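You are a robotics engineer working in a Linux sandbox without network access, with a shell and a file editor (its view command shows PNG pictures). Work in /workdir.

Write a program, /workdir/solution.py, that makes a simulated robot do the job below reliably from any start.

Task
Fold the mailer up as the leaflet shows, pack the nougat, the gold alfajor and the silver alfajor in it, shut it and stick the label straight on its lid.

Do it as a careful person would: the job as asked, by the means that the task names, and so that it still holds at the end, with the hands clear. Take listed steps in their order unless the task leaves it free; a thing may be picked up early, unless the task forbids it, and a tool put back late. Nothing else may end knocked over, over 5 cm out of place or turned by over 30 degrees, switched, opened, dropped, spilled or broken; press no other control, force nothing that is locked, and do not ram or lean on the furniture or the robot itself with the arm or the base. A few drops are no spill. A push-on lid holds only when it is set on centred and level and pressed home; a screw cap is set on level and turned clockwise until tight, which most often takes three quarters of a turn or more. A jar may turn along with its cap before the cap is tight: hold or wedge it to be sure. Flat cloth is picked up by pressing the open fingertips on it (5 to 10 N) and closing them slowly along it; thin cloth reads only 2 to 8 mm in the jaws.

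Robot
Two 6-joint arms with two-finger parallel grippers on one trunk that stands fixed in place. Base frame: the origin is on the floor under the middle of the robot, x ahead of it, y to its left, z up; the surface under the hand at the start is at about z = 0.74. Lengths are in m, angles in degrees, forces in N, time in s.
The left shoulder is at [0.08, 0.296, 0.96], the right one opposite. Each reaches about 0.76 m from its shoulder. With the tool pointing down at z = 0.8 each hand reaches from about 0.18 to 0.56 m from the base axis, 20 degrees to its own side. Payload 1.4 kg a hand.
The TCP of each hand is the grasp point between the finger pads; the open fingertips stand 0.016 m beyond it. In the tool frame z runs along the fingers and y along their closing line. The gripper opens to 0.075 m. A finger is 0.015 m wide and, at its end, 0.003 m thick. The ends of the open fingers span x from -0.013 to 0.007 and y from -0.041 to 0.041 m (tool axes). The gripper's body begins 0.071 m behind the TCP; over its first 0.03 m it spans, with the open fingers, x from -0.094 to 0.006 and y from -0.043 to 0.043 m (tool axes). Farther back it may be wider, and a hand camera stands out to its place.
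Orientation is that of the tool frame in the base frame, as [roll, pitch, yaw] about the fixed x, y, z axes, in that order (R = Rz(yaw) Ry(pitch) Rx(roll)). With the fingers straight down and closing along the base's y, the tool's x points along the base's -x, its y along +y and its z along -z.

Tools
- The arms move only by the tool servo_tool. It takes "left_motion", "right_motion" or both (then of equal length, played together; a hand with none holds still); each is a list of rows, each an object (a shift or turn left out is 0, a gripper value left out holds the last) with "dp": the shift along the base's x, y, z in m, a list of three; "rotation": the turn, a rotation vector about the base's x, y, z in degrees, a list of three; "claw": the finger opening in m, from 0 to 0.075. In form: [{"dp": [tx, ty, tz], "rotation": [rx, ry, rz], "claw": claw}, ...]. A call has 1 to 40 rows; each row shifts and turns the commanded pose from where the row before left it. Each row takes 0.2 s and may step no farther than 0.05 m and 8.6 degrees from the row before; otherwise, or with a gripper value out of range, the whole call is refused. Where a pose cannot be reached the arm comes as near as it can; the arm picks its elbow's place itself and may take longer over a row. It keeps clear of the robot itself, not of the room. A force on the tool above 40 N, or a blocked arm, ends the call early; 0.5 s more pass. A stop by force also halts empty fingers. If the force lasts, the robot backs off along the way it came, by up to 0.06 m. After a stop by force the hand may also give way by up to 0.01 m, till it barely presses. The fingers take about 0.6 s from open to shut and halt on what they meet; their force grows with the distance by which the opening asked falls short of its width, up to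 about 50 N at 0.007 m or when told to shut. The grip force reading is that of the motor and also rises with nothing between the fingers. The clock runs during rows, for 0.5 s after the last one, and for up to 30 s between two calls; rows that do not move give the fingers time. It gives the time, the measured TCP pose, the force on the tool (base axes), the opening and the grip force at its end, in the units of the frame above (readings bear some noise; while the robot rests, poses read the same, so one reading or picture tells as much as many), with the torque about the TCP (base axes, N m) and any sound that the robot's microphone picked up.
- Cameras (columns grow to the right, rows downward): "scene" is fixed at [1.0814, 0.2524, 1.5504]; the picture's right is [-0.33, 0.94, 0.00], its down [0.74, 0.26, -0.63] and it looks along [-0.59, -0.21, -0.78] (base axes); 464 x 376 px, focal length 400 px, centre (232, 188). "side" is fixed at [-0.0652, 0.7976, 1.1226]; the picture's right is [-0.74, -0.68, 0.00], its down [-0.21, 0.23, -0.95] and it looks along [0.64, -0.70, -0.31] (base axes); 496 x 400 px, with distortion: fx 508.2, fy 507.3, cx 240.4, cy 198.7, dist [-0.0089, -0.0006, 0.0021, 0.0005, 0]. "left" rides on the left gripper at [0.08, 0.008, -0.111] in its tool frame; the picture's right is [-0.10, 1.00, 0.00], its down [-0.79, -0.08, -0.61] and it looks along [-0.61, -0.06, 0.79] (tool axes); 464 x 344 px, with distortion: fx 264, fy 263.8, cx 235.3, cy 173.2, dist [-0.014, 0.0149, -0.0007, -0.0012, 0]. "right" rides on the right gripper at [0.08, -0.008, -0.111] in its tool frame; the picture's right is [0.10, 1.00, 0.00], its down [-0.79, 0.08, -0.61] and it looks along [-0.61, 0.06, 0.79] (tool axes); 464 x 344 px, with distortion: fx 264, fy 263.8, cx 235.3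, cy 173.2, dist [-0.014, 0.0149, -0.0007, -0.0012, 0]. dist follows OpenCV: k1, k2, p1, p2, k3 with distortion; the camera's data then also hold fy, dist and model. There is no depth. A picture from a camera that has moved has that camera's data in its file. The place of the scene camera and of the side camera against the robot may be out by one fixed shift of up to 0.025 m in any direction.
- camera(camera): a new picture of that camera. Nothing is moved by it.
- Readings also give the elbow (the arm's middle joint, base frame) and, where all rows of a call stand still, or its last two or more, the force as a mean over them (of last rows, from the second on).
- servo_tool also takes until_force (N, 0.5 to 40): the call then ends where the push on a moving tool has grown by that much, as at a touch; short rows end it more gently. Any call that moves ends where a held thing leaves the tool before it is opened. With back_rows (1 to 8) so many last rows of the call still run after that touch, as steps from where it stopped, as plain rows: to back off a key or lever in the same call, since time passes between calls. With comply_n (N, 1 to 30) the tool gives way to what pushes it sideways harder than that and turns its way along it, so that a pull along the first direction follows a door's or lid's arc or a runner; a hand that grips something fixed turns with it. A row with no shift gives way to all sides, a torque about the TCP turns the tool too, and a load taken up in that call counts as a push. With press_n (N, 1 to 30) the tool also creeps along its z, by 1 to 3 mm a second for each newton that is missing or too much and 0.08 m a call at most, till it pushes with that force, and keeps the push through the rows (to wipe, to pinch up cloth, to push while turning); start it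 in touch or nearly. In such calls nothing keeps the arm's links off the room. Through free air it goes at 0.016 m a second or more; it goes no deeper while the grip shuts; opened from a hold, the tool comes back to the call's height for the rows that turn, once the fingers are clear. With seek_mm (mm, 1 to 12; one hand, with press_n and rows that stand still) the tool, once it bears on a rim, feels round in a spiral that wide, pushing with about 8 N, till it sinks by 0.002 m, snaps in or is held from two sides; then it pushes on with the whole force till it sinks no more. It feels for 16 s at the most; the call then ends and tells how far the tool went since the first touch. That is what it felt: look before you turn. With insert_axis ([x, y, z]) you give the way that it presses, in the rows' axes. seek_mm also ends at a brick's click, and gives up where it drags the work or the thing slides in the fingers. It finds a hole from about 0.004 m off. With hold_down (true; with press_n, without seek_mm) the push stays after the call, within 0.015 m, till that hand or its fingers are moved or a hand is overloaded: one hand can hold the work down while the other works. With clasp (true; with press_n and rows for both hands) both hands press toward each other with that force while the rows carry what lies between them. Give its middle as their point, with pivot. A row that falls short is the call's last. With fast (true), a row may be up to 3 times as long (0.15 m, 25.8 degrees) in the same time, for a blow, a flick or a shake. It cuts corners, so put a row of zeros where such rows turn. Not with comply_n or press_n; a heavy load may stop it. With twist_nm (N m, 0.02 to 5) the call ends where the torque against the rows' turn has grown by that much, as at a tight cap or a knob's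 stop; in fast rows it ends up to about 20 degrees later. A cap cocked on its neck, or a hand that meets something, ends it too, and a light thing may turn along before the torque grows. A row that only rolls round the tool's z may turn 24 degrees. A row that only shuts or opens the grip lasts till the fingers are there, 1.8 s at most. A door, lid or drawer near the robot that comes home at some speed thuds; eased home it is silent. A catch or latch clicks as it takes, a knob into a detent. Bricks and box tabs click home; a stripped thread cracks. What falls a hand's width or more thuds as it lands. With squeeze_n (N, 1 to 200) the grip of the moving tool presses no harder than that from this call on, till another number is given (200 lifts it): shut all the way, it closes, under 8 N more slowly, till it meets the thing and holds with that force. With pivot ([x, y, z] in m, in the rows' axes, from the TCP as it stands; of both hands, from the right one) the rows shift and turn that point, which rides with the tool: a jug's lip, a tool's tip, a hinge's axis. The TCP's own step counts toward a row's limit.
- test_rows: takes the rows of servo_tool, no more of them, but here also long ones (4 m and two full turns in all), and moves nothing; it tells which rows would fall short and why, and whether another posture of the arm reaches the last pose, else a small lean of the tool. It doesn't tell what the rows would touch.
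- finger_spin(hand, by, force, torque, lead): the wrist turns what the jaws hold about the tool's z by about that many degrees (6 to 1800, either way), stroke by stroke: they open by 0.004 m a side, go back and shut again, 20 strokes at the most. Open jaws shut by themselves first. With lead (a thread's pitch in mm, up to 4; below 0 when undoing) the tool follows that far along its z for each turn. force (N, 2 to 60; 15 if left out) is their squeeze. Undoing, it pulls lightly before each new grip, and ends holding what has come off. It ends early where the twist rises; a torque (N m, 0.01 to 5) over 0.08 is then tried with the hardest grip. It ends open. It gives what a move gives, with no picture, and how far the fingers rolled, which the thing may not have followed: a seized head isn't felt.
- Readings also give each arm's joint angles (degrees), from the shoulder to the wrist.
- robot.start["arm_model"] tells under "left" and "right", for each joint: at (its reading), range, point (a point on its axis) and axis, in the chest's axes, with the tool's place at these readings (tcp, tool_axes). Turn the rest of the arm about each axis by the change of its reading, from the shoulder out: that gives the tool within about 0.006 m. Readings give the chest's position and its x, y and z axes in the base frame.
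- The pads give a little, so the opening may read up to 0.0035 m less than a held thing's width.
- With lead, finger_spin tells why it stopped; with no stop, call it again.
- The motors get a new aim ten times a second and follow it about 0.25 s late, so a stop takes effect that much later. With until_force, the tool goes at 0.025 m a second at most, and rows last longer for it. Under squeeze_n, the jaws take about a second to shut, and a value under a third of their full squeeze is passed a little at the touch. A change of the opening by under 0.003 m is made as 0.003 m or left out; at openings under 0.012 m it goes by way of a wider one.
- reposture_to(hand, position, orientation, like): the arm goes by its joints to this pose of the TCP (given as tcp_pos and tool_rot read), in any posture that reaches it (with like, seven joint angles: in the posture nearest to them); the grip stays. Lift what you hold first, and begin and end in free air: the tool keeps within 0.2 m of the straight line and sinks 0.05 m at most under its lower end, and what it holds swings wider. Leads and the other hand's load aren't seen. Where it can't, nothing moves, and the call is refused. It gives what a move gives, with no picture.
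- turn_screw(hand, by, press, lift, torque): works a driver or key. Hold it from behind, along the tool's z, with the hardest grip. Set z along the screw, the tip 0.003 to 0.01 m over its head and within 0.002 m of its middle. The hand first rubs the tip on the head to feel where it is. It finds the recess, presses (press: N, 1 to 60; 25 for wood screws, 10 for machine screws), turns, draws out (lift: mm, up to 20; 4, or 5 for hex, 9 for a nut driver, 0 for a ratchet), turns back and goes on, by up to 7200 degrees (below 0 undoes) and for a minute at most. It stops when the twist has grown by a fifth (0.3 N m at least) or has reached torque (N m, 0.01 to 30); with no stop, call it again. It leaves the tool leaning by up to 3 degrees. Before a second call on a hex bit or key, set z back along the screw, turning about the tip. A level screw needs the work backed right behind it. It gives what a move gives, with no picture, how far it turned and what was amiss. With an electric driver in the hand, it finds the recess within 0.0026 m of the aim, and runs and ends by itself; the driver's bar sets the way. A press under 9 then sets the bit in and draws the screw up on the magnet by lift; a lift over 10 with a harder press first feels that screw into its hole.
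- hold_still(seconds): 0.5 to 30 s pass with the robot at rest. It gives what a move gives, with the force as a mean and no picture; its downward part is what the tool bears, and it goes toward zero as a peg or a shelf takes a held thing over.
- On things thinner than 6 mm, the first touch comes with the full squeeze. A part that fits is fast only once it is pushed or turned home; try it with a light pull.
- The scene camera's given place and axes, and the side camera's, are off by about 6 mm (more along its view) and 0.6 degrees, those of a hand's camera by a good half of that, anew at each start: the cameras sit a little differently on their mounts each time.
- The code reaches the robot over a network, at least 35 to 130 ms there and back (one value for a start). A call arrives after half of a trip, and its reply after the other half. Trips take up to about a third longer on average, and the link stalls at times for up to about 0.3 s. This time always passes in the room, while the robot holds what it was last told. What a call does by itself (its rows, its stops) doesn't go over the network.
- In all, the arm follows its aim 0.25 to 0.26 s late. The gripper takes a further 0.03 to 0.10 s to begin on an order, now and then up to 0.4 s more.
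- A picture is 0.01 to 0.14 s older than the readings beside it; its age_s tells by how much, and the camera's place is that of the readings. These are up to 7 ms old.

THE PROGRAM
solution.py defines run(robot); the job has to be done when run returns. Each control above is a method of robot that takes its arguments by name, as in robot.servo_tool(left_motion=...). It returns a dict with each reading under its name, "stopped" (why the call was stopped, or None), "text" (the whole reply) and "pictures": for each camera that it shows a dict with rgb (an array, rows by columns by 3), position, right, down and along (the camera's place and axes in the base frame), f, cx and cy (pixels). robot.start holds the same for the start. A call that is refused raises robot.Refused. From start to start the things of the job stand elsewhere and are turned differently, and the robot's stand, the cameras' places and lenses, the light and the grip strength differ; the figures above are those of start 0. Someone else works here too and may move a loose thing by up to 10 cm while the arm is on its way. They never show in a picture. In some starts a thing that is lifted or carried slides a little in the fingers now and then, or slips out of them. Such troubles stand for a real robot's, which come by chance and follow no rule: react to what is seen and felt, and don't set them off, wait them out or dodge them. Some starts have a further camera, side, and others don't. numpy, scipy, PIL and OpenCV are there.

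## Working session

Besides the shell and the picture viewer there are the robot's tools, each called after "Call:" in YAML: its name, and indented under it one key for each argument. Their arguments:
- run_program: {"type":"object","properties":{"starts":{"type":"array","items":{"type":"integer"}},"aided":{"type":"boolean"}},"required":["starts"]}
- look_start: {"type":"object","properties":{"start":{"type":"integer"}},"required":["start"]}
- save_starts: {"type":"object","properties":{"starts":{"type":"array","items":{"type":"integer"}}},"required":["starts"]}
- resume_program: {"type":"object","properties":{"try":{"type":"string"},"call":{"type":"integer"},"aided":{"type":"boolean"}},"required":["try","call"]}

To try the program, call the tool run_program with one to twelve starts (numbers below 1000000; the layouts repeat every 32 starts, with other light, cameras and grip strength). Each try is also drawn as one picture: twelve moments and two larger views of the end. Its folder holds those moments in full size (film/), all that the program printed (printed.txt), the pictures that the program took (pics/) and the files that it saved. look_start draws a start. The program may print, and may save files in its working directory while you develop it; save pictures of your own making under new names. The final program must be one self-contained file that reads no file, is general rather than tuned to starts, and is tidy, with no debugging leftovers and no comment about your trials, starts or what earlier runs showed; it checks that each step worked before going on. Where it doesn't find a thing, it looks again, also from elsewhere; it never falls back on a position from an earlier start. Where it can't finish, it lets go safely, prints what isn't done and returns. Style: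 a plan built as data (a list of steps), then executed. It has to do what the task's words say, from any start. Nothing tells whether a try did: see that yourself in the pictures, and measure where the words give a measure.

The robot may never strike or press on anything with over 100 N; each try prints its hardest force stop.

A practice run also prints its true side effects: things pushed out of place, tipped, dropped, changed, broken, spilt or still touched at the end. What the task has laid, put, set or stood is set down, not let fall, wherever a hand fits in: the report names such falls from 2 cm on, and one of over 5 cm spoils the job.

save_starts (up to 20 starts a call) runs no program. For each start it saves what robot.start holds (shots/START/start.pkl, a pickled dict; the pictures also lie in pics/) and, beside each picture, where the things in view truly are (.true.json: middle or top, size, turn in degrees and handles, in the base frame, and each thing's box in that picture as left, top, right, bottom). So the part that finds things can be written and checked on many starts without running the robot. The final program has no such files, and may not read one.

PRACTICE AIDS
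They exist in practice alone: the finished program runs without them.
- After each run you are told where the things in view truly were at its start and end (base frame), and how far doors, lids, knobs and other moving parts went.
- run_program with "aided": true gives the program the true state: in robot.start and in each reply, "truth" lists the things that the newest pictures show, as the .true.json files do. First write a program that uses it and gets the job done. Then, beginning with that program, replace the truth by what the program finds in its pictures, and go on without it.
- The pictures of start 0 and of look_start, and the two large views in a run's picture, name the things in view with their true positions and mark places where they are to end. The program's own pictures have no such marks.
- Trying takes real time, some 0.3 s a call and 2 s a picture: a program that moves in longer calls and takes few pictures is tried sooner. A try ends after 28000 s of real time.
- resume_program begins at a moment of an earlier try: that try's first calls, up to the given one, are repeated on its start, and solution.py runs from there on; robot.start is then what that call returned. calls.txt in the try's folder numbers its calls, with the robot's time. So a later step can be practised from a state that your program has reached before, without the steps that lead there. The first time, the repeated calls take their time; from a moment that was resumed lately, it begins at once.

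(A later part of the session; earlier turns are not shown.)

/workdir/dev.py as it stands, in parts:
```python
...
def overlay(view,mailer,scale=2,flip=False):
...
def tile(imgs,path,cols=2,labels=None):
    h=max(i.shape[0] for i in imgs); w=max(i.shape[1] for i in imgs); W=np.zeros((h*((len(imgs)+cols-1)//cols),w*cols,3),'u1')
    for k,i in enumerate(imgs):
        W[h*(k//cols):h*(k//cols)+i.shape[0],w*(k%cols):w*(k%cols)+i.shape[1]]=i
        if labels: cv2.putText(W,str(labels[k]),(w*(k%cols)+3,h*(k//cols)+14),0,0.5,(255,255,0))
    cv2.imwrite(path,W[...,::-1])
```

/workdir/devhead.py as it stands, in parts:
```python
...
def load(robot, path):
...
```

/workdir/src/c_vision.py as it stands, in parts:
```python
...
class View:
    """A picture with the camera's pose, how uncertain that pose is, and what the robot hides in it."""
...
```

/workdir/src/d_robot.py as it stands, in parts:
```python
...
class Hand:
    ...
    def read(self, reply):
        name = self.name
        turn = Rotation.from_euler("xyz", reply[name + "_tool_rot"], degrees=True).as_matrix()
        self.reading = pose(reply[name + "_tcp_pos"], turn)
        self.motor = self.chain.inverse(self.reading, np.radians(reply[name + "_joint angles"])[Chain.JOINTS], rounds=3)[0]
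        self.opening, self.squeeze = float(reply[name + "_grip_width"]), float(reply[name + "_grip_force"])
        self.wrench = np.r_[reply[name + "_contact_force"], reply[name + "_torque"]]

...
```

Call:
run_program:
  starts: [96,98,104,107,112,114,115,119,122,126]
  aided: true

```text
start 96: the program ran to its end; ended at 100 s after 47 calls; force stops 0; side effects: none; picture: runs/071_start96/film.png
truly, at the start (base frame, m): mailer middle [0.406, 0.216, 0.741], turned -84.0 degrees; nougat middle [0.714, 0.411, 0.748], turned 0.0 degrees; mailer inside top [0.41, 0.217, 0.743], turned -84.0 degrees; gold alfajor middle [0.444, -0.077, 0.749], turned -172.0 degrees; silver alfajor middle [0.501, -0.228, 0.749], turned -175.0 degrees; label middle [0.529, -0.093, 0.815], turned -94.0 degrees; soda charger middle [0.45, -0.555, 0.78], turned -90.0 degrees; steel spout middle [0.341, -0.575, 0.764], turned -90.0 degrees; dip tube middle [0.45, -0.665, 0.839], turned -90.0 degrees; white filler sleeve middle [0.45, -0.61, 0.779], turned -90.0 degrees; red trigger middle [0.375, -0.645, 0.769], turned -90.0 degrees; drying block middle [0.405, -0.61, 0.76], turned -90.0 degrees; mailer front wall middle [0.316, 0.207, 0.741], turned to -0.0 degrees (shut 90.0, open 0.0); mailer left front ear middle [0.307, 0.311, 0.741], turned to -0.0 degrees (shut 90.0, open 0.0); mailer left outer wall middle [0.394, 0.336, 0.741], turned to -0.0 degrees (shut 90.0, open 0.0); mailer left wall top middle [0.39, 0.375, 0.741], turned to 0.0 degrees (shut 90.0, open 0.0)
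truly, at the end (base frame, m): mailer middle [0.406, 0.216, 0.741], turned -84.0 degrees; nougat middle [0.714, 0.411, 0.748], turned 0.0 degrees; mailer inside top [0.41, 0.217, 0.743], turned -84.0 degrees; gold alfajor middle [0.444, -0.077, 0.749], turned -172.0 degrees; silver alfajor middle [0.501, -0.228, 0.749], turned -175.0 degrees; label middle [0.529, -0.093, 0.815], turned -94.0 degrees; label feeder middle [0.569, -0.095, 0.777], turned -94.0 degrees; mailer left front ear middle [0.307, 0.311, 0.741], turned to -0.0 degrees (shut 90.0, open 0.0); mailer right inner wall middle [0.426, 0.018, 0.741], turned to 0.0 degrees (shut 90.0, open 0.0); mailer left wall top middle [0.39, 0.375, 0.741], turned to 0.0 degrees (shut 90.0, open 0.0); mailer left inner wall middle [0.386, 0.414, 0.741], turned to 0.0 degrees (shut 90.0, open 0.0); mailer left outer wall middle [0.394, 0.336, 0.741], turned to -0.0 degrees (shut 90.0, open 0.0); leaflet middle [0.782, -0.135, 0.873], turned -90.0 degrees; mailer front wall middle [0.316, 0.207, 0.741], turned to -0.0 degrees (shut 90.0, open 0.0); mailer right wall top middle [0.422, 0.057, 0.741], turned to 0.0 degrees (shut 90.0, open 0.0); mailer left back ear middle [0.484, 0.329, 0.741], turned to 0.0 degrees (shut 90.0, open 0.0)
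truly, parts that move: mailer front wall turns from 90 (shut) to 0 (open) degrees: -0 at the start, -0 to -0 on the way, -0 at the end; mailer left front ear turns from 90 (shut) to 0 (open) degrees: -0 at the start, -0 to -0 on the way, -0 at the end; mailer left outer wall turns from 90 (shut) to 0 (open) degrees: -0 at the start, -0 to -0 on the way, -0 at the end; mailer left wall top turns from 90 (shut) to 0 (open) degrees: 0 at the start, 0 to 0 on the way, 0 at the end; mailer right front ear turns from 90 (shut) to 0 (open) degrees: -0 at the start, -0 to -0 on the way, -0 at the end; mailer left inner wall turns from 90 (shut) to 0 (open) degrees: 0 at the start, 0 to 0 on the way, 0 at the end; mailer left back ear turns from 90 (shut) to 0 (open) degrees: 0 at the start, 0 to 0 on the way, 0 at the end; mailer back wall turns from 90 (shut) to 0 (open) degrees: -0 at the start, -0 to -0 on the way, -0 at the end
left [(254, 284)]
left [(246, 273)]
left [(200, 211)]
left [(258, 280)]
left [(158, 191)]
right [(261, 274)]
right [(232, 252)]
right [(193, 219)]
right [(235, 259)]
right [(226, 259)]
calibration 0.97 [ 1.3 -0.5 -0.  -5.1  0.6  0.6] [-0.7  0.8 -1.1 -0.9  2.6  3.4] [ 0.007  -0.0087 -0.0003 -0.0092]
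scene [(347, 369)]
side [(308, 407)]
== saved 0 call 25 sim 48 real 68 {'servo_tool': [13, 34, 0, 48], 'camera': [12, 14, 12, 0]}
miss left 0.219 [-145.    9.  107.   81.   95. -115.]

start 98: the program ran to its end; ended at 100 s after 49 calls; force stops 0; side effects: none; picture: runs/071_start98/film.png
truly, at the start (base frame, m): mailer middle [0.444, 0.123, 0.741], turned -97.0 degrees; nougat middle [0.713, 0.381, 0.748], turned 111.0 degrees; mailer inside top [0.448, 0.123, 0.743], turned -97.0 degrees; gold alfajor middle [0.454, -0.314, 0.749], turned -180.0 degrees; silver alfajor middle [0.643, -0.093, 0.749], turned -123.0 degrees; label middle [0.478, -0.16, 0.815], turned -104.0 degrees; mailer left front ear middle [0.368, 0.237, 0.741], turned to -0.0 degrees (shut 90.0, open 0.0); mailer front wall middle [0.355, 0.134, 0.741], turned to -0.0 degrees (shut 90.0, open 0.0); mailer right inner wall middle [0.42, -0.074, 0.741], turned to 0.0 degrees (shut 90.0, open 0.0); mailer left outer wall middle [0.459, 0.242, 0.741], turned to -0.0 degrees (shut 90.0, open 0.0); mailer left wall top middle [0.464, 0.282, 0.741], turned to 0.0 degrees (shut 90.0, open 0.0); mailer right wall top middle [0.425, -0.035, 0.741], turned to 0.0 degrees (shut 90.0, open 0.0); mailer right front ear middle [0.343, 0.031, 0.741], turned to -0.0 degrees (shut 90.0, open 0.0); mailer left inner wall middle [0.469, 0.321, 0.741], turned to 0.0 degrees (shut 90.0, open 0.0); mailer right outer wall middle [0.429, 0.004, 0.741], turned to -0.0 degrees (shut 90.0, open 0.0); label feeder middle [0.517, -0.17, 0.777], turned -104.0 degrees
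truly, at the end (base frame, m): mailer middle [0.444, 0.123, 0.741], turned -97.0 degrees; nougat middle [0.713, 0.381, 0.748], turned 111.0 degrees; mailer inside top [0.448, 0.123, 0.743], turned -97.0 degrees; gold alfajor middle [0.454, -0.314, 0.749], turned -180.0 degrees; silver alfajor middle [0.643, -0.093, 0.749], turned -123.0 degrees; label middle [0.478, -0.16, 0.815], turned -104.0 degrees; mailer right lid wing middle [0.609, 0.003, 0.741], turned to 0.0 degrees (shut 90.0, open 0.0); label feeder middle [0.517, -0.17, 0.777], turned -104.0 degrees; mailer right back ear middle [0.52, 0.009, 0.741], turned to -0.0 degrees (shut 90.0, open 0.0); leaflet middle [0.819, -0.19, 0.873], turned -90.0 degrees; mailer lid middle [0.622, 0.101, 0.741], turned to -0.0 degrees (shut 90.0, open 0.0); mailer tuck flap middle [0.707, 0.091, 0.741], turned to -0.0 degrees (shut 90.0, open 0.0); mailer right inner wall middle [0.42, -0.074, 0.741], turned to 0.0 degrees (shut 90.0, open 0.0); mailer right wall top middle [0.425, -0.035, 0.741], turned to 0.0 degrees (shut 90.0, open 0.0); mailer back wall middle [0.534, 0.112, 0.741], turned to -0.0 degrees (shut 90.0, open 0.0); mailer right outer wall middle [0.429, 0.004, 0.741], turned to -0.0 degrees (shut 90.0, open 0.0)
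truly, parts that move: mailer left front ear turns from 90 (shut) to 0 (open) degrees: -0 at the start, -0 to -0 on the way, -0 at the end; mailer front wall turns from 90 (shut) to 0 (open) degrees: -0 at the start, -0 to -0 on the way, -0 at the end; mailer right inner wall turns from 90 (shut) to 0 (open) degrees: 0 at the start, 0 to 0 on the way, 0 at the end; mailer left outer wall turns from 90 (shut) to 0 (open) degrees: -0 at the start, -0 to -0 on the way, -0 at the end; mailer left wall top turns from 90 (shut) to 0 (open) degrees: 0 at the start, 0 to 0 on the way, 0 at the end; mailer right wall top turns from 90 (shut) to 0 (open) degrees: 0 at the start, 0 to 0 on the way, 0 at the end; mailer right front ear turns from 90 (shut) to 0 (open) degrees: -0 at the start, -0 to -0 on the way, -0 at the end; mailer left inner wall turns from 90 (shut) to 0 (open) degrees: 0 at the start, 0 to 0 on the way, 0 at the end
left [(254, 279)]
left [(246, 268)]
left [(230, 242)]
left [(247, 265)]
left [(138, 178)]
right [(252, 263)]
right [(187, 196)]
right [(170, 185)]
right [(229, 261)]
right [(178, 214)]
calibration 0.92 [ 2.2 -0.6  0.5 -2.4  2.  -3.4] [-0.5 -0.3  0.6  0.4  1.7  2.8] [ 0.0007 -0.0055 -0.0004 -0.0178]
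scene [(383, 424)]
side [(338, 433)]
== saved 0 call 25 sim 48 real 61 {'servo_tool': [13, 31, 0, 48], 'camera': [12, 13, 12, 0]}
miss left 0.2318 [173.  18.  92.  84. 102. 113.]
   [27 servo_tool] left hand out of reach, approached as far as the arm can: row 17 (row 17: the arm would meet the robot's body; short by 0.012 m and 1.0 degrees)
cut short None ["left hand out of reach, approached as far as the arm can: row 17 (row 17: the arm would meet the robot's body; short by 0.012 m and 1.0 degrees)"]

start 104: the program ran to its end; ended at 98 s after 47 calls; force stops 0; side effects: none; picture: runs/071_start104/film.png
truly, at the start (base frame, m): mailer middle [0.458, 0.077, 0.741], turned -70.0 degrees; nougat middle [0.787, 0.314, 0.748], turned -1.0 degrees; mailer inside top [0.462, 0.079, 0.743], turned -70.0 degrees; gold alfajor middle [0.354, -0.145, 0.749], turned -60.0 degrees; silver alfajor middle [0.351, -0.232, 0.749], turned 104.0 degrees; label middle [0.519, -0.279, 0.815], turned -121.0 degrees; mailer right front ear middle [0.41, -0.051, 0.741], turned to -0.0 degrees (shut 90.0, open 0.0); mailer front wall middle [0.373, 0.046, 0.741], turned to -0.0 degrees (shut 90.0, open 0.0); mailer left inner wall middle [0.389, 0.264, 0.741], turned to 0.0 degrees (shut 90.0, open 0.0); mailer right outer wall middle [0.499, -0.035, 0.741], turned to -0.0 degrees (shut 90.0, open 0.0); mailer left front ear middle [0.338, 0.144, 0.741], turned to -0.0 degrees (shut 90.0, open 0.0); mailer right wall top middle [0.513, -0.073, 0.741], turned to 0.0 degrees (shut 90.0, open 0.0); mailer left wall top middle [0.403, 0.227, 0.741], turned to 0.0 degrees (shut 90.0, open 0.0); mailer right inner wall middle [0.527, -0.109, 0.741], turned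 to 0.0 degrees (shut 90.0, open 0.0); mailer left outer wall middle [0.417, 0.19, 0.741], turned to -0.0 degrees (shut 90.0, open 0.0); label feeder middle [0.553, -0.3, 0.777], turned -121.0 degrees
truly, at the end (base frame, m): mailer middle [0.458, 0.077, 0.741], turned -70.0 degrees; nougat middle [0.787, 0.314, 0.748], turned -1.0 degrees; mailer inside top [0.462, 0.079, 0.743], turned -70.0 degrees; gold alfajor middle [0.354, -0.145, 0.749], turned -60.0 degrees; silver alfajor middle [0.351, -0.232, 0.749], turned 104.0 degrees; label middle [0.519, -0.279, 0.815], turned -121.0 degrees; mailer right front ear middle [0.41, -0.051, 0.741], turned to -0.0 degrees (shut 90.0, open 0.0); label feeder middle [0.553, -0.3, 0.777], turned -121.0 degrees; mailer right inner wall middle [0.527, -0.109, 0.741], turned to 0.0 degrees (shut 90.0, open 0.0); mailer right wall top middle [0.513, -0.073, 0.741], turned to 0.0 degrees (shut 90.0, open 0.0); mailer right outer wall middle [0.499, -0.035, 0.741], turned to -0.0 degrees (shut 90.0, open 0.0); mailer front wall middle [0.373, 0.046, 0.741], turned to -0.0 degrees (shut 90.0, open 0.0); mailer left inner wall middle [0.389, 0.264, 0.741], turned to 0.0 degrees (shut 90.0, open 0.0); mailer left wall top middle [0.403, 0.227, 0.741], turned to 0.0 degrees (shut 90.0, open 0.0); mailer left outer wall middle [0.417, 0.19, 0.741], turned to -0.0 degrees (shut 90.0, open 0.0); mailer left front ear middle [0.338, 0.144, 0.741], turned to -0.0 degrees (shut 90.0, open 0.0)
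truly, parts that move: mailer right front ear turns from 90 (shut) to 0 (open) degrees: -0 at the start, -0 to -0 on the way, -0 at the end; mailer front wall turns from 90 (shut) to 0 (open) degrees: -0 at the start, -0 to -0 on the way, -0 at the end; mailer left inner wall turns from 90 (shut) to 0 (open) degrees: 0 at the start, 0 to 0 on the way, 0 at the end; mailer right outer wall turns from 90 (shut) to 0 (open) degrees: -0 at the start, -0 to -0 on the way, -0 at the end; mailer left front ear turns from 90 (shut) to 0 (open) degrees: -0 at the start, -0 to -0 on the way, -0 at the end; mailer right wall top turns from 90 (shut) to 0 (open) degrees: 0 at the start, 0 to 0 on the way, 0 at the end; mailer left wall top turns from 90 (shut) to 0 (open) degrees: 0 at the start, 0 to 0 on the way, 0 at the end; mailer right inner wall turns from 90 (shut) to 0 (open) degrees: 0 at the start, 0 to 0 on the way, 0 at the end
left [(255, 260)]
left [(215, 260)]
left [(249, 270)]
left [(237, 257)]
left [(170, 177)]
right [(245, 261)]
right [(245, 254)]
right [(223, 241)]
right [(228, 250)]
right [(170, 233)]
calibration 0.91 [ 1.1 -0.7  0.9 -1.8  1.6  1.1] [-0.8  0.2  0.2  0.6 -1.3 -2.2] [-0.0005 -0.0067 -0.0001 -0.0036]
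scene [(156, 172)]
side [(318, 343)]
== saved 0 call 25 sim 48 real 49 {'servo_tool': [13, 29, 0, 48], 'camera': [12, 12, 12, 0]}
miss left 0.2169 [-145.   10.  104.   84.   95. -115.]

start 107: the program ran to its end; ended at 92 s after 47 calls; force stops 0; side effects: none; picture: runs/071_start107/film.png
truly, at the start (base frame, m): mailer middle [0.356, -0.028, 0.741], turned -77.0 degrees; nougat middle [0.56, 0.235, 0.748], turned 66.0 degrees; mailer inside top [0.36, -0.027, 0.743], turned -77.0 degrees; gold alfajor middle [0.24, -0.184, 0.749], turned -53.0 degrees; silver alfajor middle [0.288, -0.279, 0.749], turned 40.0 degrees; label middle [0.423, -0.317, 0.815], turned -81.0 degrees; mailer left front ear middle [0.246, 0.052, 0.741], turned to -0.0 degrees (shut 90.0, open 0.0); mailer left outer wall middle [0.329, 0.089, 0.741], turned to 0.0 degrees (shut 90.0, open 0.0); mailer left wall top middle [0.319, 0.127, 0.741], turned to 0.0 degrees (shut 90.0, open 0.0); mailer left inner wall middle [0.31, 0.165, 0.741], turned to 0.0 degrees (shut 90.0, open 0.0); mailer front wall middle [0.269, -0.049, 0.741], turned to 0.0 degrees (shut 90.0, open 0.0); mailer left back ear middle [0.419, 0.094, 0.741], turned to 0.0 degrees (shut 90.0, open 0.0); mailer right front ear middle [0.294, -0.15, 0.741], turned to -0.0 degrees (shut 90.0, open 0.0); mailer back wall middle [0.445, -0.007, 0.741], turned to -0.0 degrees (shut 90.0, open 0.0); mailer right outer wall middle [0.384, -0.145, 0.741], turned to 0.0 degrees (shut 90.0, open 0.0); mailer right wall top middle [0.394, -0.184, 0.742], turned to -0.0 degrees (shut 90.0, open 0.0)
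truly, at the end (base frame, m): mailer middle [0.356, -0.028, 0.741], turned -77.0 degrees; nougat middle [0.56, 0.235, 0.748], turned 66.0 degrees; mailer inside top [0.36, -0.027, 0.743], turned -77.0 degrees; gold alfajor middle [0.24, -0.184, 0.749], turned -53.0 degrees; silver alfajor middle [0.288, -0.279, 0.749], turned 40.0 degrees; label middle [0.423, -0.317, 0.815], turned -81.0 degrees; mailer right front ear middle [0.294, -0.15, 0.741], turned to -0.0 degrees (shut 90.0, open 0.0); mailer right inner wall middle [0.403, -0.222, 0.741], turned to -0.0 degrees (shut 90.0, open 0.0); mailer right wall top middle [0.394, -0.184, 0.742], turned to -0.0 degrees (shut 90.0, open 0.0); mailer right outer wall middle [0.384, -0.145, 0.741], turned to 0.0 degrees (shut 90.0, open 0.0); label feeder middle [0.463, -0.311, 0.777], turned -81.0 degrees; mailer front wall middle [0.269, -0.049, 0.741], turned to 0.0 degrees (shut 90.0, open 0.0); mailer right back ear middle [0.467, -0.109, 0.741], turned to 0.0 degrees (shut 90.0, open 0.0); mailer left inner wall middle [0.31, 0.165, 0.741], turned to 0.0 degrees (shut 90.0, open 0.0); mailer back wall middle [0.445, -0.007, 0.741], turned to -0.0 degrees (shut 90.0, open 0.0); mailer left front ear middle [0.246, 0.052, 0.741], turned to -0.0 degrees (shut 90.0, open 0.0)
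truly, parts that move: mailer left front ear turns from 90 (shut) to 0 (open) degrees: -0 at the start, -0 to -0 on the way, -0 at the end; mailer left outer wall turns from 90 (shut) to 0 (open) degrees: 0 at the start, 0 to 0 on the way, 0 at the end; mailer left wall top turns from 90 (shut) to 0 (open) degrees: 0 at the start, 0 to 0 on the way, 0 at the end; mailer left inner wall turns from 90 (shut) to 0 (open) degrees: 0 at the start, 0 to 0 on the way, 0 at the end; mailer front wall turns from 90 (shut) to 0 (open) degrees: 0 at the start, 0 to 0 on the way, 0 at the end; mailer left back ear turns from 90 (shut) to 0 (open) degrees: 0 at the start, 0 to 0 on the way, 0 at the end; mailer right front ear turns from 90 (shut) to 0 (open) degrees: -0 at the start, -0 to -0 on the way, -0 at the end; mailer back wall turns from 90 (shut) to 0 (open) degrees: -0 at the start, -0 to -0 on the way, -0 at the end
left [(259, 264)]
left [(219, 267)]
left [(232, 265)]
left [(245, 265)]
left [(151, 167)]
right [(248, 269)]
right [(224, 238)]
right [(224, 242)]
right [(241, 250)]
right [(102, 130)]
calibration 1.26 [-0.4  0.1  1.2  2.8  3.1 -1.1] [ 3.3 -0.3  0.5 -1.7  1.8 -0.1] [-0.0038  0.0083  0.      0.0319]
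scene [(121, 156)]
side [(394, 423)]
== saved 0 call 25 sim 47 real 62 {'servo_tool': [13, 31, 0, 47], 'camera': [12, 13, 12, 0]}

start 112: the program ran to its end; ended at 102 s after 47 calls; force stops 0; side effects: none; picture: runs/071_start112/film.png
truly, at the start (base frame, m): mailer middle [0.42, -0.027, 0.741], turned -73.0 degrees; nougat middle [0.719, 0.182, 0.748], turned 73.0 degrees; mailer inside top [0.424, -0.026, 0.743], turned -73.0 degrees; gold alfajor middle [0.473, -0.493, 0.749], turned 174.0 degrees; silver alfajor middle [0.399, -0.361, 0.749], turned -24.0 degrees; label middle [0.495, -0.312, 0.815], turned -113.0 degrees; label feeder middle [0.532, -0.328, 0.777], turned -113.0 degrees; mailer right front ear middle [0.366, -0.152, 0.741], turned to -0.0 degrees (shut 90.0, open 0.0); mailer right inner wall middle [0.479, -0.217, 0.741], turned to 0.0 degrees (shut 90.0, open 0.0); mailer right wall top middle [0.467, -0.179, 0.741], turned to 0.0 degrees (shut 90.0, open 0.0); mailer right outer wall middle [0.455, -0.141, 0.741], turned to -0.0 degrees (shut 90.0, open 0.0); mailer left inner wall middle [0.361, 0.163, 0.741], turned to 0.0 degrees (shut 90.0, open 0.0); mailer front wall middle [0.334, -0.053, 0.741], turned to -0.0 degrees (shut 90.0, open 0.0); mailer left wall top middle [0.373, 0.126, 0.741], turned to 0.0 degrees (shut 90.0, open 0.0); mailer right back ear middle [0.536, -0.1, 0.741], turned to 0.0 degrees (shut 90.0, open 0.0); mailer left outer wall middle [0.384, 0.088, 0.741], turned to -0.0 degrees (shut 90.0, open 0.0)
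truly, at the end (base frame, m): mailer middle [0.42, -0.027, 0.741], turned -73.0 degrees; nougat middle [0.719, 0.182, 0.748], turned 73.0 degrees; mailer inside top [0.424, -0.026, 0.743], turned -73.0 degrees; gold alfajor middle [0.473, -0.493, 0.749], turned 174.0 degrees; silver alfajor middle [0.399, -0.361, 0.749], turned -24.0 degrees; label middle [0.495, -0.312, 0.815], turned -113.0 degrees; label feeder middle [0.532, -0.328, 0.777], turned -113.0 degrees; mailer right inner wall middle [0.479, -0.217, 0.741], turned to 0.0 degrees (shut 90.0, open 0.0); mailer right wall top middle [0.467, -0.179, 0.741], turned to 0.0 degrees (shut 90.0, open 0.0); mailer right front ear middle [0.366, -0.152, 0.741], turned to -0.0 degrees (shut 90.0, open 0.0); mailer right outer wall middle [0.455, -0.141, 0.741], turned to -0.0 degrees (shut 90.0, open 0.0); mailer right back ear middle [0.536, -0.1, 0.741], turned to 0.0 degrees (shut 90.0, open 0.0); mailer front wall middle [0.334, -0.053, 0.741], turned to -0.0 degrees (shut 90.0, open 0.0); mailer left inner wall middle [0.361, 0.163, 0.741], turned to 0.0 degrees (shut 90.0, open 0.0); mailer left wall top middle [0.373, 0.126, 0.741], turned to 0.0 degrees (shut 90.0, open 0.0); leaflet middle [0.773, -0.322, 0.873], turned -90.0 degrees
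truly, parts that move: mailer right front ear turns from 90 (shut) to 0 (open) degrees: -0 at the start, -0 to -0 on the way, -0 at the end; mailer right inner wall turns from 90 (shut) to 0 (open) degrees: 0 at the start, 0 to 0 on the way, 0 at the end; mailer right wall top turns from 90 (shut) to 0 (open) degrees: 0 at the start, 0 to 0 on the way, 0 at the end; mailer right outer wall turns from 90 (shut) to 0 (open) degrees: -0 at the start, -0 to -0 on the way, -0 at the end; mailer left inner wall turns from 90 (shut) to 0 (open) degrees: 0 at the start, 0 to 0 on the way, 0 at the end; mailer front wall turns from 90 (shut) to 0 (open) degrees: -0 at the start, -0 to -0 on the way, -0 at the end; mailer left wall top turns from 90 (shut) to 0 (open) degrees: 0 at the start, 0 to 0 on the way, 0 at the end; mailer right back ear turns from 90 (shut) to 0 (open) degrees: 0 at the start, 0 to 0 on the way, 0 at the end
left [(244, 255)]
left [(193, 223)]
left [(201, 222)]
left [(201, 218)]
left [(173, 179)]
right [(234, 265)]
right [(238, 247)]
right [(236, 257)]
right [(238, 253)]
right [(143, 181)]
calibration 0.96 [ 1.1  0.3 -0.3 -1.2 -0.1  0.2] [ 0.1 -0.3  0.8  0.3  3.  -0.5] [ 0.0025 -0.0056 -0.0001 -0.0155]
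scene [(404, 422)]
side [(361, 388)]
== saved 0 call 25 sim 49 real 54 {'servo_tool': [13, 31, 0, 49], 'camera': [12, 12, 12, 0]}
miss left 0.2149 [-145.   11.  103.   85.   95. -116.]

start 114: the program ran to its end; ended at 94 s after 47 calls; force stops 0; side effects: none; picture: runs/071_start114/film.png
truly, at the start (base frame, m): mailer middle [0.421, 0.19, 0.741], turned -93.0 degrees; nougat middle [0.745, 0.296, 0.748], turned -168.0 degrees; mailer inside top [0.425, 0.19, 0.743], turned -93.0 degrees; gold alfajor middle [0.305, -0.105, 0.749], turned 149.0 degrees; silver alfajor middle [0.434, -0.137, 0.749], turned 68.0 degrees; label middle [0.53, -0.087, 0.815], turned -100.0 degrees; mailer right inner wall middle [0.41, -0.008, 0.741], turned to 0.0 degrees (shut 90.0, open 0.0); mailer front wall middle [0.331, 0.195, 0.741], turned to -0.0 degrees (shut 90.0, open 0.0); mailer right front ear middle [0.326, 0.091, 0.741], turned to -0.0 degrees (shut 90.0, open 0.0); mailer right wall top middle [0.412, 0.031, 0.741], turned to 0.0 degrees (shut 90.0, open 0.0); mailer left front ear middle [0.337, 0.299, 0.741], turned to -0.0 degrees (shut 90.0, open 0.0); mailer right outer wall middle [0.414, 0.071, 0.741], turned to -0.0 degrees (shut 90.0, open 0.0); label feeder middle [0.57, -0.094, 0.777], turned -100.0 degrees; mailer left outer wall middle [0.427, 0.31, 0.741], turned to -0.0 degrees (shut 90.0, open 0.0); mailer back wall middle [0.511, 0.186, 0.741], turned to -0.0 degrees (shut 90.0, open 0.0); mailer right back ear middle [0.504, 0.082, 0.741], turned to 0.0 degrees (shut 90.0, open 0.0)
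truly, at the end (base frame, m): mailer middle [0.421, 0.19, 0.741], turned -93.0 degrees; nougat middle [0.745, 0.296, 0.748], turned -168.0 degrees; mailer inside top [0.425, 0.19, 0.743], turned -93.0 degrees; gold alfajor middle [0.305, -0.105, 0.749], turned 149.0 degrees; silver alfajor middle [0.434, -0.137, 0.749], turned 68.0 degrees; label middle [0.53, -0.087, 0.815], turned -100.0 degrees; mailer right inner wall middle [0.41, -0.008, 0.741], turned to 0.0 degrees (shut 90.0, open 0.0); label feeder middle [0.57, -0.094, 0.777], turned -100.0 degrees; mailer right wall top middle [0.412, 0.031, 0.741], turned to 0.0 degrees (shut 90.0, open 0.0); mailer right outer wall middle [0.414, 0.071, 0.741], turned to -0.0 degrees (shut 90.0, open 0.0); mailer right back ear middle [0.504, 0.082, 0.741], turned to 0.0 degrees (shut 90.0, open 0.0); mailer right front ear middle [0.326, 0.091, 0.741], turned to -0.0 degrees (shut 90.0, open 0.0); mailer left front ear middle [0.337, 0.299, 0.741], turned to -0.0 degrees (shut 90.0, open 0.0); mailer right lid wing middle [0.594, 0.082, 0.741], turned to 0.0 degrees (shut 90.0, open 0.0); mailer left wall top middle [0.429, 0.35, 0.741], turned to 0.0 degrees (shut 90.0, open 0.0); mailer left inner wall middle [0.431, 0.389, 0.741], turned to 0.0 degrees (shut 90.0, open 0.0)
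truly, parts that move: mailer right inner wall turns from 90 (shut) to 0 (open) degrees: 0 at the start, 0 to 0 on the way, 0 at the end; mailer front wall turns from 90 (shut) to 0 (open) degrees: -0 at the start, -0 to -0 on the way, -0 at the end; mailer right front ear turns from 90 (shut) to 0 (open) degrees: -0 at the start, -0 to -0 on the way, -0 at the end; mailer right wall top turns from 90 (shut) to 0 (open) degrees: 0 at the start, 0 to 0 on the way, 0 at the end; mailer left front ear turns from 90 (shut) to 0 (open) degrees: -0 at the start, -0 to -0 on the way, -0 at the end; mailer right outer wall turns from 90 (shut) to 0 (open) degrees: -0 at the start, -0 to -0 on the way, -0 at the end; mailer left outer wall turns from 90 (shut) to 0 (open) degrees: -0 at the start, -0 to -0 on the way, -0 at the end; mailer back wall turns from 90 (shut) to 0 (open) degrees: -0 at the start, -0 to -0 on the way, -0 at the end
left [(233, 261)]
left [(255, 269)]
left [(242, 247)]
left [(245, 269)]
left [(166, 202)]
right [(253, 262)]
right [(188, 201)]
right [(172, 181)]
right [(227, 254)]
right [(170, 195)]
calibration 2.61 [ 1.7 -0.8  1.  -1.4  2.1 -2.2] [-1.3  2.7 -3.7  4.5 -0.1 -1.2] [ 0.0005 -0.0024 -0.0001 -0.0165]
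scene [(220, 258)]
side [(374, 396)]
== saved 0 call 25 sim 47 real 50 {'servo_tool': [13, 29, 0, 47], 'camera': [12, 11, 12, 0]}
miss left 0.2124 [-144.   10.  104.   85.   96. -118.]

start 115: the program ran to its end; ended at 98 s after 47 calls; force stops 0; side effects: none; picture: runs/071_start115/film.png
truly, at the start (base frame, m): mailer middle [0.289, 0.106, 0.741], turned -79.0 degrees; nougat middle [0.718, 0.239, 0.748], turned 51.0 degrees; mailer inside top [0.293, 0.107, 0.743], turned -79.0 degrees; gold alfajor middle [0.238, -0.167, 0.749], turned 155.0 degrees; silver alfajor middle [0.351, -0.365, 0.749], turned 113.0 degrees; label middle [0.414, -0.235, 0.815], turned -89.0 degrees; mailer back wall middle [0.378, 0.124, 0.741], turned to -0.0 degrees (shut 90.0, open 0.0); mailer left outer wall middle [0.266, 0.224, 0.741], turned to -0.0 degrees (shut 90.0, open 0.0); mailer left back ear middle [0.356, 0.225, 0.741], turned to 0.0 degrees (shut 90.0, open 0.0); mailer front wall middle [0.2, 0.088, 0.741], turned to -0.0 degrees (shut 90.0, open 0.0); mailer right back ear middle [0.396, 0.021, 0.741], turned to 0.0 degrees (shut 90.0, open 0.0); mailer right outer wall middle [0.312, -0.012, 0.741], turned to -0.0 degrees (shut 90.0, open 0.0); mailer left front ear middle [0.181, 0.191, 0.741], turned to -0.0 degrees (shut 90.0, open 0.0); mailer left wall top middle [0.258, 0.263, 0.741], turned to 0.0 degrees (shut 90.0, open 0.0); mailer lid middle [0.465, 0.141, 0.741], turned to -0.0 degrees (shut 90.0, open 0.0); mailer right front ear middle [0.222, -0.013, 0.741], turned to -0.0 degrees (shut 90.0, open 0.0)
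truly, at the end (base frame, m): mailer middle [0.289, 0.106, 0.741], turned -79.0 degrees; nougat middle [0.718, 0.239, 0.748], turned 51.0 degrees; mailer inside top [0.293, 0.107, 0.743], turned -79.0 degrees; gold alfajor middle [0.238, -0.167, 0.749], turned 155.0 degrees; silver alfajor middle [0.351, -0.365, 0.749], turned 113.0 degrees; label middle [0.414, -0.235, 0.815], turned -89.0 degrees; label feeder middle [0.455, -0.235, 0.777], turned -89.0 degrees; mailer left inner wall middle [0.25, 0.301, 0.741], turned to 0.0 degrees (shut 90.0, open 0.0); mailer left wall top middle [0.258, 0.263, 0.741], turned to 0.0 degrees (shut 90.0, open 0.0); soda charger middle [0.35, -0.655, 0.78], turned -90.0 degrees; mailer left outer wall middle [0.266, 0.224, 0.741], turned to -0.0 degrees (shut 90.0, open 0.0); mailer left back ear middle [0.356, 0.225, 0.741], turned to 0.0 degrees (shut 90.0, open 0.0); mailer right inner wall middle [0.328, -0.089, 0.741], turned to 0.0 degrees (shut 90.0, open 0.0); mailer left front ear middle [0.181, 0.191, 0.741], turned to -0.0 degrees (shut 90.0, open 0.0); steel spout middle [0.241, -0.675, 0.764], turned -90.0 degrees; mailer left lid wing middle [0.445, 0.238, 0.741], turned to 0.0 degrees (shut 90.0, open 0.0)
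truly, parts that move: mailer back wall turns from 90 (shut) to 0 (open) degrees: -0 at the start, -0 to -0 on the way, -0 at the end; mailer left outer wall turns from 90 (shut) to 0 (open) degrees: -0 at the start, -0 to -0 on the way, -0 at the end; mailer left back ear turns from 90 (shut) to 0 (open) degrees: 0 at the start, 0 to 0 on the way, 0 at the end; mailer front wall turns from 90 (shut) to 0 (open) degrees: -0 at the start, -0 to -0 on the way, -0 at the end; mailer right back ear turns from 90 (shut) to 0 (open) degrees: 0 at the start, 0 to 0 on the way, 0 at the end; mailer right outer wall turns from 90 (shut) to 0 (open) degrees: -0 at the start, -0 to -0 on the way, -0 at the end; mailer left front ear turns from 90 (shut) to 0 (open) degrees: -0 at the start, -0 to -0 on the way, -0 at the end; mailer left wall top turns from 90 (shut) to 0 (open) degrees: 0 at the start, 0 to 0 on the way, 0 at the end
left [(244, 252)]
left [(190, 252)]
left [(235, 253)]
left [(210, 256)]
left [(154, 169)]
right [(248, 264)]
right [(186, 205)]
right [(184, 222)]
right [(224, 264)]
right [(155, 179)]
calibration 0.89 [-0.4 -0.7  0.8  0.   0.   0.8] [ 0.6 -0.4  1.3 -1.7 -0.4 -0.5] [ 0.0009  0.0079 -0.0001  0.0128]
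scene [(413, 424)]
side [(381, 434)]
== saved 0 call 25 sim 46 real 56 {'servo_tool': [13, 29, 0, 46], 'camera': [12, 13, 12, 0]}

start 119: the program ran to its end; ended at 87 s after 47 calls; force stops 0; side effects: none; picture: runs/071_start119/film.png
truly, at the start (base frame, m): mailer middle [0.327, 0.048, 0.741], turned -93.0 degrees; nougat middle [0.598, 0.192, 0.748], turned 104.0 degrees; mailer inside top [0.331, 0.048, 0.743], turned -93.0 degrees; gold alfajor middle [0.266, -0.229, 0.749], turned -15.0 degrees; silver alfajor middle [0.409, -0.44, 0.749], turned -127.0 degrees; label middle [0.36, -0.267, 0.815], turned -71.0 degrees; label feeder middle [0.398, -0.254, 0.777], turned -71.0 degrees; mailer front wall middle [0.237, 0.052, 0.741], turned to -0.0 degrees (shut 90.0, open 0.0); mailer right inner wall middle [0.318, -0.151, 0.741], turned to 0.0 degrees (shut 90.0, open 0.0); mailer right front ear middle [0.234, -0.052, 0.741], turned to -0.0 degrees (shut 90.0, open 0.0); mailer right outer wall middle [0.322, -0.072, 0.741], turned to -0.0 degrees (shut 90.0, open 0.0); mailer left front ear middle [0.243, 0.156, 0.741], turned to -0.0 degrees (shut 90.0, open 0.0); mailer right wall top middle [0.32, -0.112, 0.741], turned to 0.0 degrees (shut 90.0, open 0.0); mailer left outer wall middle [0.333, 0.168, 0.741], turned to -0.0 degrees (shut 90.0, open 0.0); mailer back wall middle [0.418, 0.044, 0.741], turned to -0.0 degrees (shut 90.0, open 0.0); mailer right back ear middle [0.412, -0.06, 0.741], turned to 0.0 degrees (shut 90.0, open 0.0)
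truly, at the end (base frame, m): mailer middle [0.327, 0.048, 0.741], turned -93.0 degrees; nougat middle [0.598, 0.192, 0.748], turned 104.0 degrees; mailer inside top [0.331, 0.048, 0.743], turned -93.0 degrees; gold alfajor middle [0.266, -0.229, 0.749], turned -15.0 degrees; silver alfajor middle [0.409, -0.44, 0.749], turned -127.0 degrees; label middle [0.36, -0.267, 0.815], turned -71.0 degrees; label feeder middle [0.398, -0.254, 0.777], turned -71.0 degrees; soda charger middle [0.35, -0.705, 0.78], turned -90.0 degrees; mailer left inner wall middle [0.336, 0.247, 0.741], turned to 0.0 degrees (shut 90.0, open 0.0); leaflet middle [0.669, -0.29, 0.873], turned -90.0 degrees; mailer left wall top middle [0.335, 0.208, 0.741], turned to 0.0 degrees (shut 90.0, open 0.0); mailer right inner wall middle [0.318, -0.151, 0.741], turned to 0.0 degrees (shut 90.0, open 0.0); white filler sleeve middle [0.35, -0.76, 0.779], turned -90.0 degrees; mailer left outer wall middle [0.333, 0.168, 0.741], turned to -0.0 degrees (shut 90.0, open 0.0); mailer left front ear middle [0.243, 0.156, 0.741], turned to -0.0 degrees (shut 90.0, open 0.0); drying block middle [0.305, -0.76, 0.76], turned -90.0 degrees
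truly, parts that move: mailer front wall turns from 90 (shut) to 0 (open) degrees: -0 at the start, -0 to -0 on the way, -0 at the end; mailer right inner wall turns from 90 (shut) to 0 (open) degrees: 0 at the start, 0 to 0 on the way, 0 at the end; mailer right front ear turns from 90 (shut) to 0 (open) degrees: -0 at the start, -0 to -0 on the way, -0 at the end; mailer right outer wall turns from 90 (shut) to 0 (open) degrees: -0 at the start, -0 to -0 on the way, -0 at the end; mailer left front ear turns from 90 (shut) to 0 (open) degrees: -0 at the start, -0 to -0 on the way, -0 at the end; mailer right wall top turns from 90 (shut) to 0 (open) degrees: 0 at the start, 0 to 0 on the way, 0 at the end; mailer left outer wall turns from 90 (shut) to 0 (open) degrees: -0 at the start, -0 to -0 on the way, -0 at the end; mailer back wall turns from 90 (shut) to 0 (open) degrees: -0 at the start, -0 to -0 on the way, -0 at the end
left [(249, 259)]
left [(242, 273)]
left [(271, 288)]
left [(251, 264)]
left [(124, 141)]
right [(246, 252)]
right [(192, 205)]
right [(168, 185)]
right [(227, 255)]
right [(145, 156)]
calibration 0.95 [ 1.9 -0.5  0.7  0.4  2.7  3.2] [ 0.4 -0.3  1.1  1.6  2.1 -0.3] [-0.0055 -0.0026  0.     -0.0144]
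scene [(397, 427)]
side [(243, 412)]
== saved 0 call 25 sim 46 real 55 {'servo_tool': [13, 29, 0, 46], 'camera': [12, 13, 12, 0]}

start 122: the program ran to its end; ended at 102 s after 49 calls; force stops 0; side effects: none; picture: runs/071_start122/film.png
truly, at the start (base frame, m): mailer middle [0.378, -0.025, 0.741], turned -88.0 degrees; nougat middle [0.663, 0.164, 0.748], turned -3.0 degrees; mailer inside top [0.382, -0.025, 0.743], turned -88.0 degrees; gold alfajor middle [0.507, -0.224, 0.749], turned 39.0 degrees; silver alfajor middle [0.401, -0.293, 0.749], turned -174.0 degrees; label middle [0.413, -0.413, 0.815], turned -82.0 degrees; mailer right inner wall middle [0.384, -0.224, 0.741], turned to 0.0 degrees (shut 90.0, open 0.0); mailer right wall top middle [0.383, -0.185, 0.741], turned to 0.0 degrees (shut 90.0, open 0.0); mailer right outer wall middle [0.381, -0.145, 0.741], turned to -0.0 degrees (shut 90.0, open 0.0); mailer right front ear middle [0.292, -0.132, 0.741], turned to -0.0 degrees (shut 90.0, open 0.0); mailer right back ear middle [0.47, -0.126, 0.741], turned to 0.0 degrees (shut 90.0, open 0.0); label feeder middle [0.453, -0.407, 0.777], turned -82.0 degrees; mailer front wall middle [0.288, -0.028, 0.741], turned to -0.0 degrees (shut 90.0, open 0.0); mailer right lid wing middle [0.56, -0.119, 0.741], turned to 0.0 degrees (shut 90.0, open 0.0); mailer back wall middle [0.468, -0.022, 0.741], turned to -0.0 degrees (shut 90.0, open 0.0); mailer left inner wall middle [0.372, 0.174, 0.741], turned to 0.0 degrees (shut 90.0, open 0.0)
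truly, at the end (base frame, m): mailer middle [0.378, -0.025, 0.741], turned -88.0 degrees; nougat middle [0.663, 0.164, 0.748], turned -3.0 degrees; mailer inside top [0.382, -0.025, 0.743], turned -88.0 degrees; gold alfajor middle [0.556, -0.272, 0.749], turned 27.0 degrees; silver alfajor middle [0.401, -0.293, 0.749], turned -174.0 degrees; label middle [0.413, -0.413, 0.815], turned -82.0 degrees; mailer right inner wall middle [0.384, -0.224, 0.741], turned to 0.0 degrees (shut 90.0, open 0.0); mailer right wall top middle [0.383, -0.185, 0.741], turned to 0.0 degrees (shut 90.0, open 0.0); label feeder middle [0.453, -0.407, 0.777], turned -82.0 degrees; mailer right outer wall middle [0.381, -0.145, 0.741], turned to -0.0 degrees (shut 90.0, open 0.0); mailer right back ear middle [0.47, -0.126, 0.741], turned to 0.0 degrees (shut 90.0, open 0.0); mailer right front ear middle [0.292, -0.132, 0.741], turned to -0.0 degrees (shut 90.0, open 0.0); mailer right lid wing middle [0.56, -0.119, 0.741], turned to 0.0 degrees (shut 90.0, open 0.0); mailer back wall middle [0.468, -0.022, 0.741], turned to -0.0 degrees (shut 90.0, open 0.0); mailer front wall middle [0.288, -0.028, 0.741], turned to -0.0 degrees (shut 90.0, open 0.0); mailer lid middle [0.557, -0.02, 0.741], turned to -0.0 degrees (shut 90.0, open 0.0)
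truly, parts that move: mailer right inner wall turns from 90 (shut) to 0 (open) degrees: 0 at the start, 0 to 0 on the way, 0 at the end; mailer right wall top turns from 90 (shut) to 0 (open) degrees: 0 at the start, 0 to 0 on the way, 0 at the end; mailer right outer wall turns from 90 (shut) to 0 (open) degrees: -0 at the start, -0 to -0 on the way, -0 at the end; mailer right front ear turns from 90 (shut) to 0 (open) degrees: -0 at the start, -0 to -0 on the way, -0 at the end; mailer right back ear turns from 90 (shut) to 0 (open) degrees: 0 at the start, 0 to 0 on the way, 0 at the end; mailer front wall turns from 90 (shut) to 0 (open) degrees: -0 at the start, -0 to -0 on the way, -0 at the end; mailer right lid wing turns from 90 (shut) to 0 (open) degrees: 0 at the start, 0 to 0 on the way, 0 at the end; mailer back wall turns from 90 (shut) to 0 (open) degrees: -0 at the start, -0 to -0 on the way, -0 at the end
left [(244, 256)]
left [(208, 241)]
left [(209, 230)]
left [(215, 238)]
left [(181, 192)]
right [(249, 260)]
right [(268, 303)]
right [(208, 240)]
right [(254, 270)]
right [(109, 132)]
calibration 1.01 [ 1.1 -0.2  0.6 -2.4 -1.2 -1.6] [ 0.4 -0.4  0.7  0.2  4.1  1. ] [-0.0047 -0.     -0.0002 -0.0111]
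scene [(182, 205)]
side [(308, 348)]
== saved 0 call 25 sim 49 real 57 {'servo_tool': [13, 35, 0, 49], 'camera': [12, 12, 12, 0]}
miss left 0.2614 [ 172.   17.   93.   84.   68. -118.]
   [27 servo_tool] left hand out of reach, approached as far as the arm can: row 24 (row 24: the arm would meet the robot's body; short by 0.004 m and 1.0 degrees)
cut short None ["left hand out of reach, approached as far as the arm can: row 24 (row 24: the arm would meet the robot's body; short by 0.004 m and 1.0 degrees)"]

start 126: the program ran to its end; ended at 96 s after 47 calls; force stops 0; side effects: none; picture: runs/071_start126/film.png
truly, at the start (base frame, m): mailer middle [0.463, -0.04, 0.741], turned -62.0 degrees; nougat middle [0.772, 0.15, 0.748], turned 73.0 degrees; mailer inside top [0.467, -0.038, 0.743], turned -62.0 degrees; gold alfajor middle [0.402, -0.321, 0.749], turned -95.0 degrees; silver alfajor middle [0.513, -0.478, 0.749], turned 34.0 degrees; label middle [0.563, -0.32, 0.815], turned -107.0 degrees; mailer left front ear middle [0.336, 0.01, 0.741], turned to -0.0 degrees (shut 90.0, open 0.0); mailer front wall middle [0.384, -0.082, 0.741], turned to -0.0 degrees (shut 90.0, open 0.0); mailer left outer wall middle [0.407, 0.066, 0.741], turned to -0.0 degrees (shut 90.0, open 0.0); mailer left wall top middle [0.388, 0.101, 0.741], turned to 0.0 degrees (shut 90.0, open 0.0); mailer left inner wall middle [0.37, 0.136, 0.741], turned to 0.0 degrees (shut 90.0, open 0.0); mailer left back ear middle [0.493, 0.094, 0.741], turned to 0.0 degrees (shut 90.0, open 0.0); mailer right front ear middle [0.434, -0.174, 0.741], turned to -0.0 degrees (shut 90.0, open 0.0); mailer back wall middle [0.543, 0.003, 0.741], turned to -0.0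 degrees (shut 90.0, open 0.0); mailer right outer wall middle [0.52, -0.146, 0.741], turned to -0.0 degrees (shut 90.0, open 0.0); mailer left lid wing middle [0.575, 0.132, 0.741], turned to 0.0 degrees (shut 90.0, open 0.0)
truly, at the end (base frame, m): mailer middle [0.463, -0.04, 0.741], turned -62.0 degrees; nougat middle [0.772, 0.15, 0.748], turned 73.0 degrees; mailer inside top [0.467, -0.038, 0.743], turned -62.0 degrees; gold alfajor middle [0.402, -0.321, 0.749], turned -95.0 degrees; silver alfajor middle [0.513, -0.478, 0.749], turned 34.0 degrees; label middle [0.563, -0.32, 0.815], turned -107.0 degrees; label feeder middle [0.602, -0.331, 0.777], turned -107.0 degrees; mailer right inner wall middle [0.557, -0.216, 0.741], turned to 0.0 degrees (shut 90.0, open 0.0); soda charger middle [0.5, -0.755, 0.78], turned -90.0 degrees; mailer right wall top middle [0.539, -0.181, 0.741], turned to 0.0 degrees (shut 90.0, open 0.0); mailer right front ear middle [0.434, -0.174, 0.741], turned to -0.0 degrees (shut 90.0, open 0.0); leaflet middle [0.809, -0.325, 0.873], turned -94.0 degrees; steel spout middle [0.391, -0.775, 0.764], turned -90.0 degrees; mailer right outer wall middle [0.52, -0.146, 0.741], turned to -0.0 degrees (shut 90.0, open 0.0); white filler sleeve middle [0.5, -0.81, 0.779], turned -90.0 degrees; mailer left inner wall middle [0.37, 0.136, 0.741], turned to 0.0 degrees (shut 90.0, open 0.0)
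truly, parts that move: mailer left front ear turns from 90 (shut) to 0 (open) degrees: -0 at the start, -0 to -0 on the way, -0 at the end; mailer front wall turns from 90 (shut) to 0 (open) degrees: -0 at the start, -0 to -0 on the way, -0 at the end; mailer left outer wall turns from 90 (shut) to 0 (open) degrees: -0 at the start, -0 to -0 on the way, -0 at the end; mailer left wall top turns from 90 (shut) to 0 (open) degrees: 0 at the start, 0 to 0 on the way, 0 at the end; mailer left inner wall turns from 90 (shut) to 0 (open) degrees: 0 at the start, 0 to 0 on the way, 0 at the end; mailer left back ear turns from 90 (shut) to 0 (open) degrees: 0 at the start, 0 to 0 on the way, 0 at the end; mailer right front ear turns from 90 (shut) to 0 (open) degrees: -0 at the start, -0 to -0 on the way, -0 at the end; mailer back wall turns from 90 (shut) to 0 (open) degrees: -0 at the start, -0 to -0 on the way, -0 at the end
left [(264, 271)]
left [(211, 230)]
left [(217, 227)]
left [(218, 238)]
left [(230, 248)]
right [(225, 281)]
right [(235, 240)]
right [(209, 228)]
right [(215, 246)]
right [(212, 252)]
calibration 0.82 [-0.7 -0.3  0.8 -0.1  0.6  0.7] [ 0.4 -0.1  0.3 -1.1 -0.6  2.8] [-0.0011  0.0041  0.0001  0.0131]
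scene [(273, 313)]
side [(421, 435)]
== saved 0 call 25 sim 48 real 57 {'servo_tool': [13, 32, 0, 48], 'camera': [12, 13, 12, 0]}
```

```bash
cd /workdir; cat > exp/data.py <<'E'
exec(open('/workdir/exp/offline.py').read().split("if __name__")[0])
def unslim(d):
    v=View(dict(rgb=d['rgb'],f=d['focal'][0],fy=d['focal'][1],cx=d['centre'][0],cy=d['centre'][1],dist=d['dist'],position=d['pose'][:3,3],right=d['pose'][:3,0],down=d['pose'][:3,1],along=d['pose'][:3,2]))
    v.hidden,v.name,v.card_green=d['hidden'],d['name'],d['card_green']; return v
def data(path):
    D=pickle.load(open(path,'rb'))
    for k,v in D.items():
        if isinstance(v,list): D[k]=[unslim(d) for d in v]
    return D
FILES=sorted(glob.glob('/workdir/runs/*/data.pkl'))
E
cat > /tmp/t.py <<'E'
exec(open('/workdir/exp/data.py').read())
ims=[];lab=[]
for f in (FILES[0],FILES[3]):
    D=data(f)
    for v in D['survey'][1:]+D['nougat']+D['gold alfajor']+D['silver alfajor']+D['survey'][:1]:
        ims.append(cv2.resize(overlay(v,None,1,v.name!='scene'),(310,230))); lab.append(f.split('_')[-1][:8]+v.name)
tile(ims,'/tmp/m.png',6,lab)
E
python3 /tmp/t.py
```

```text
(no output)
```

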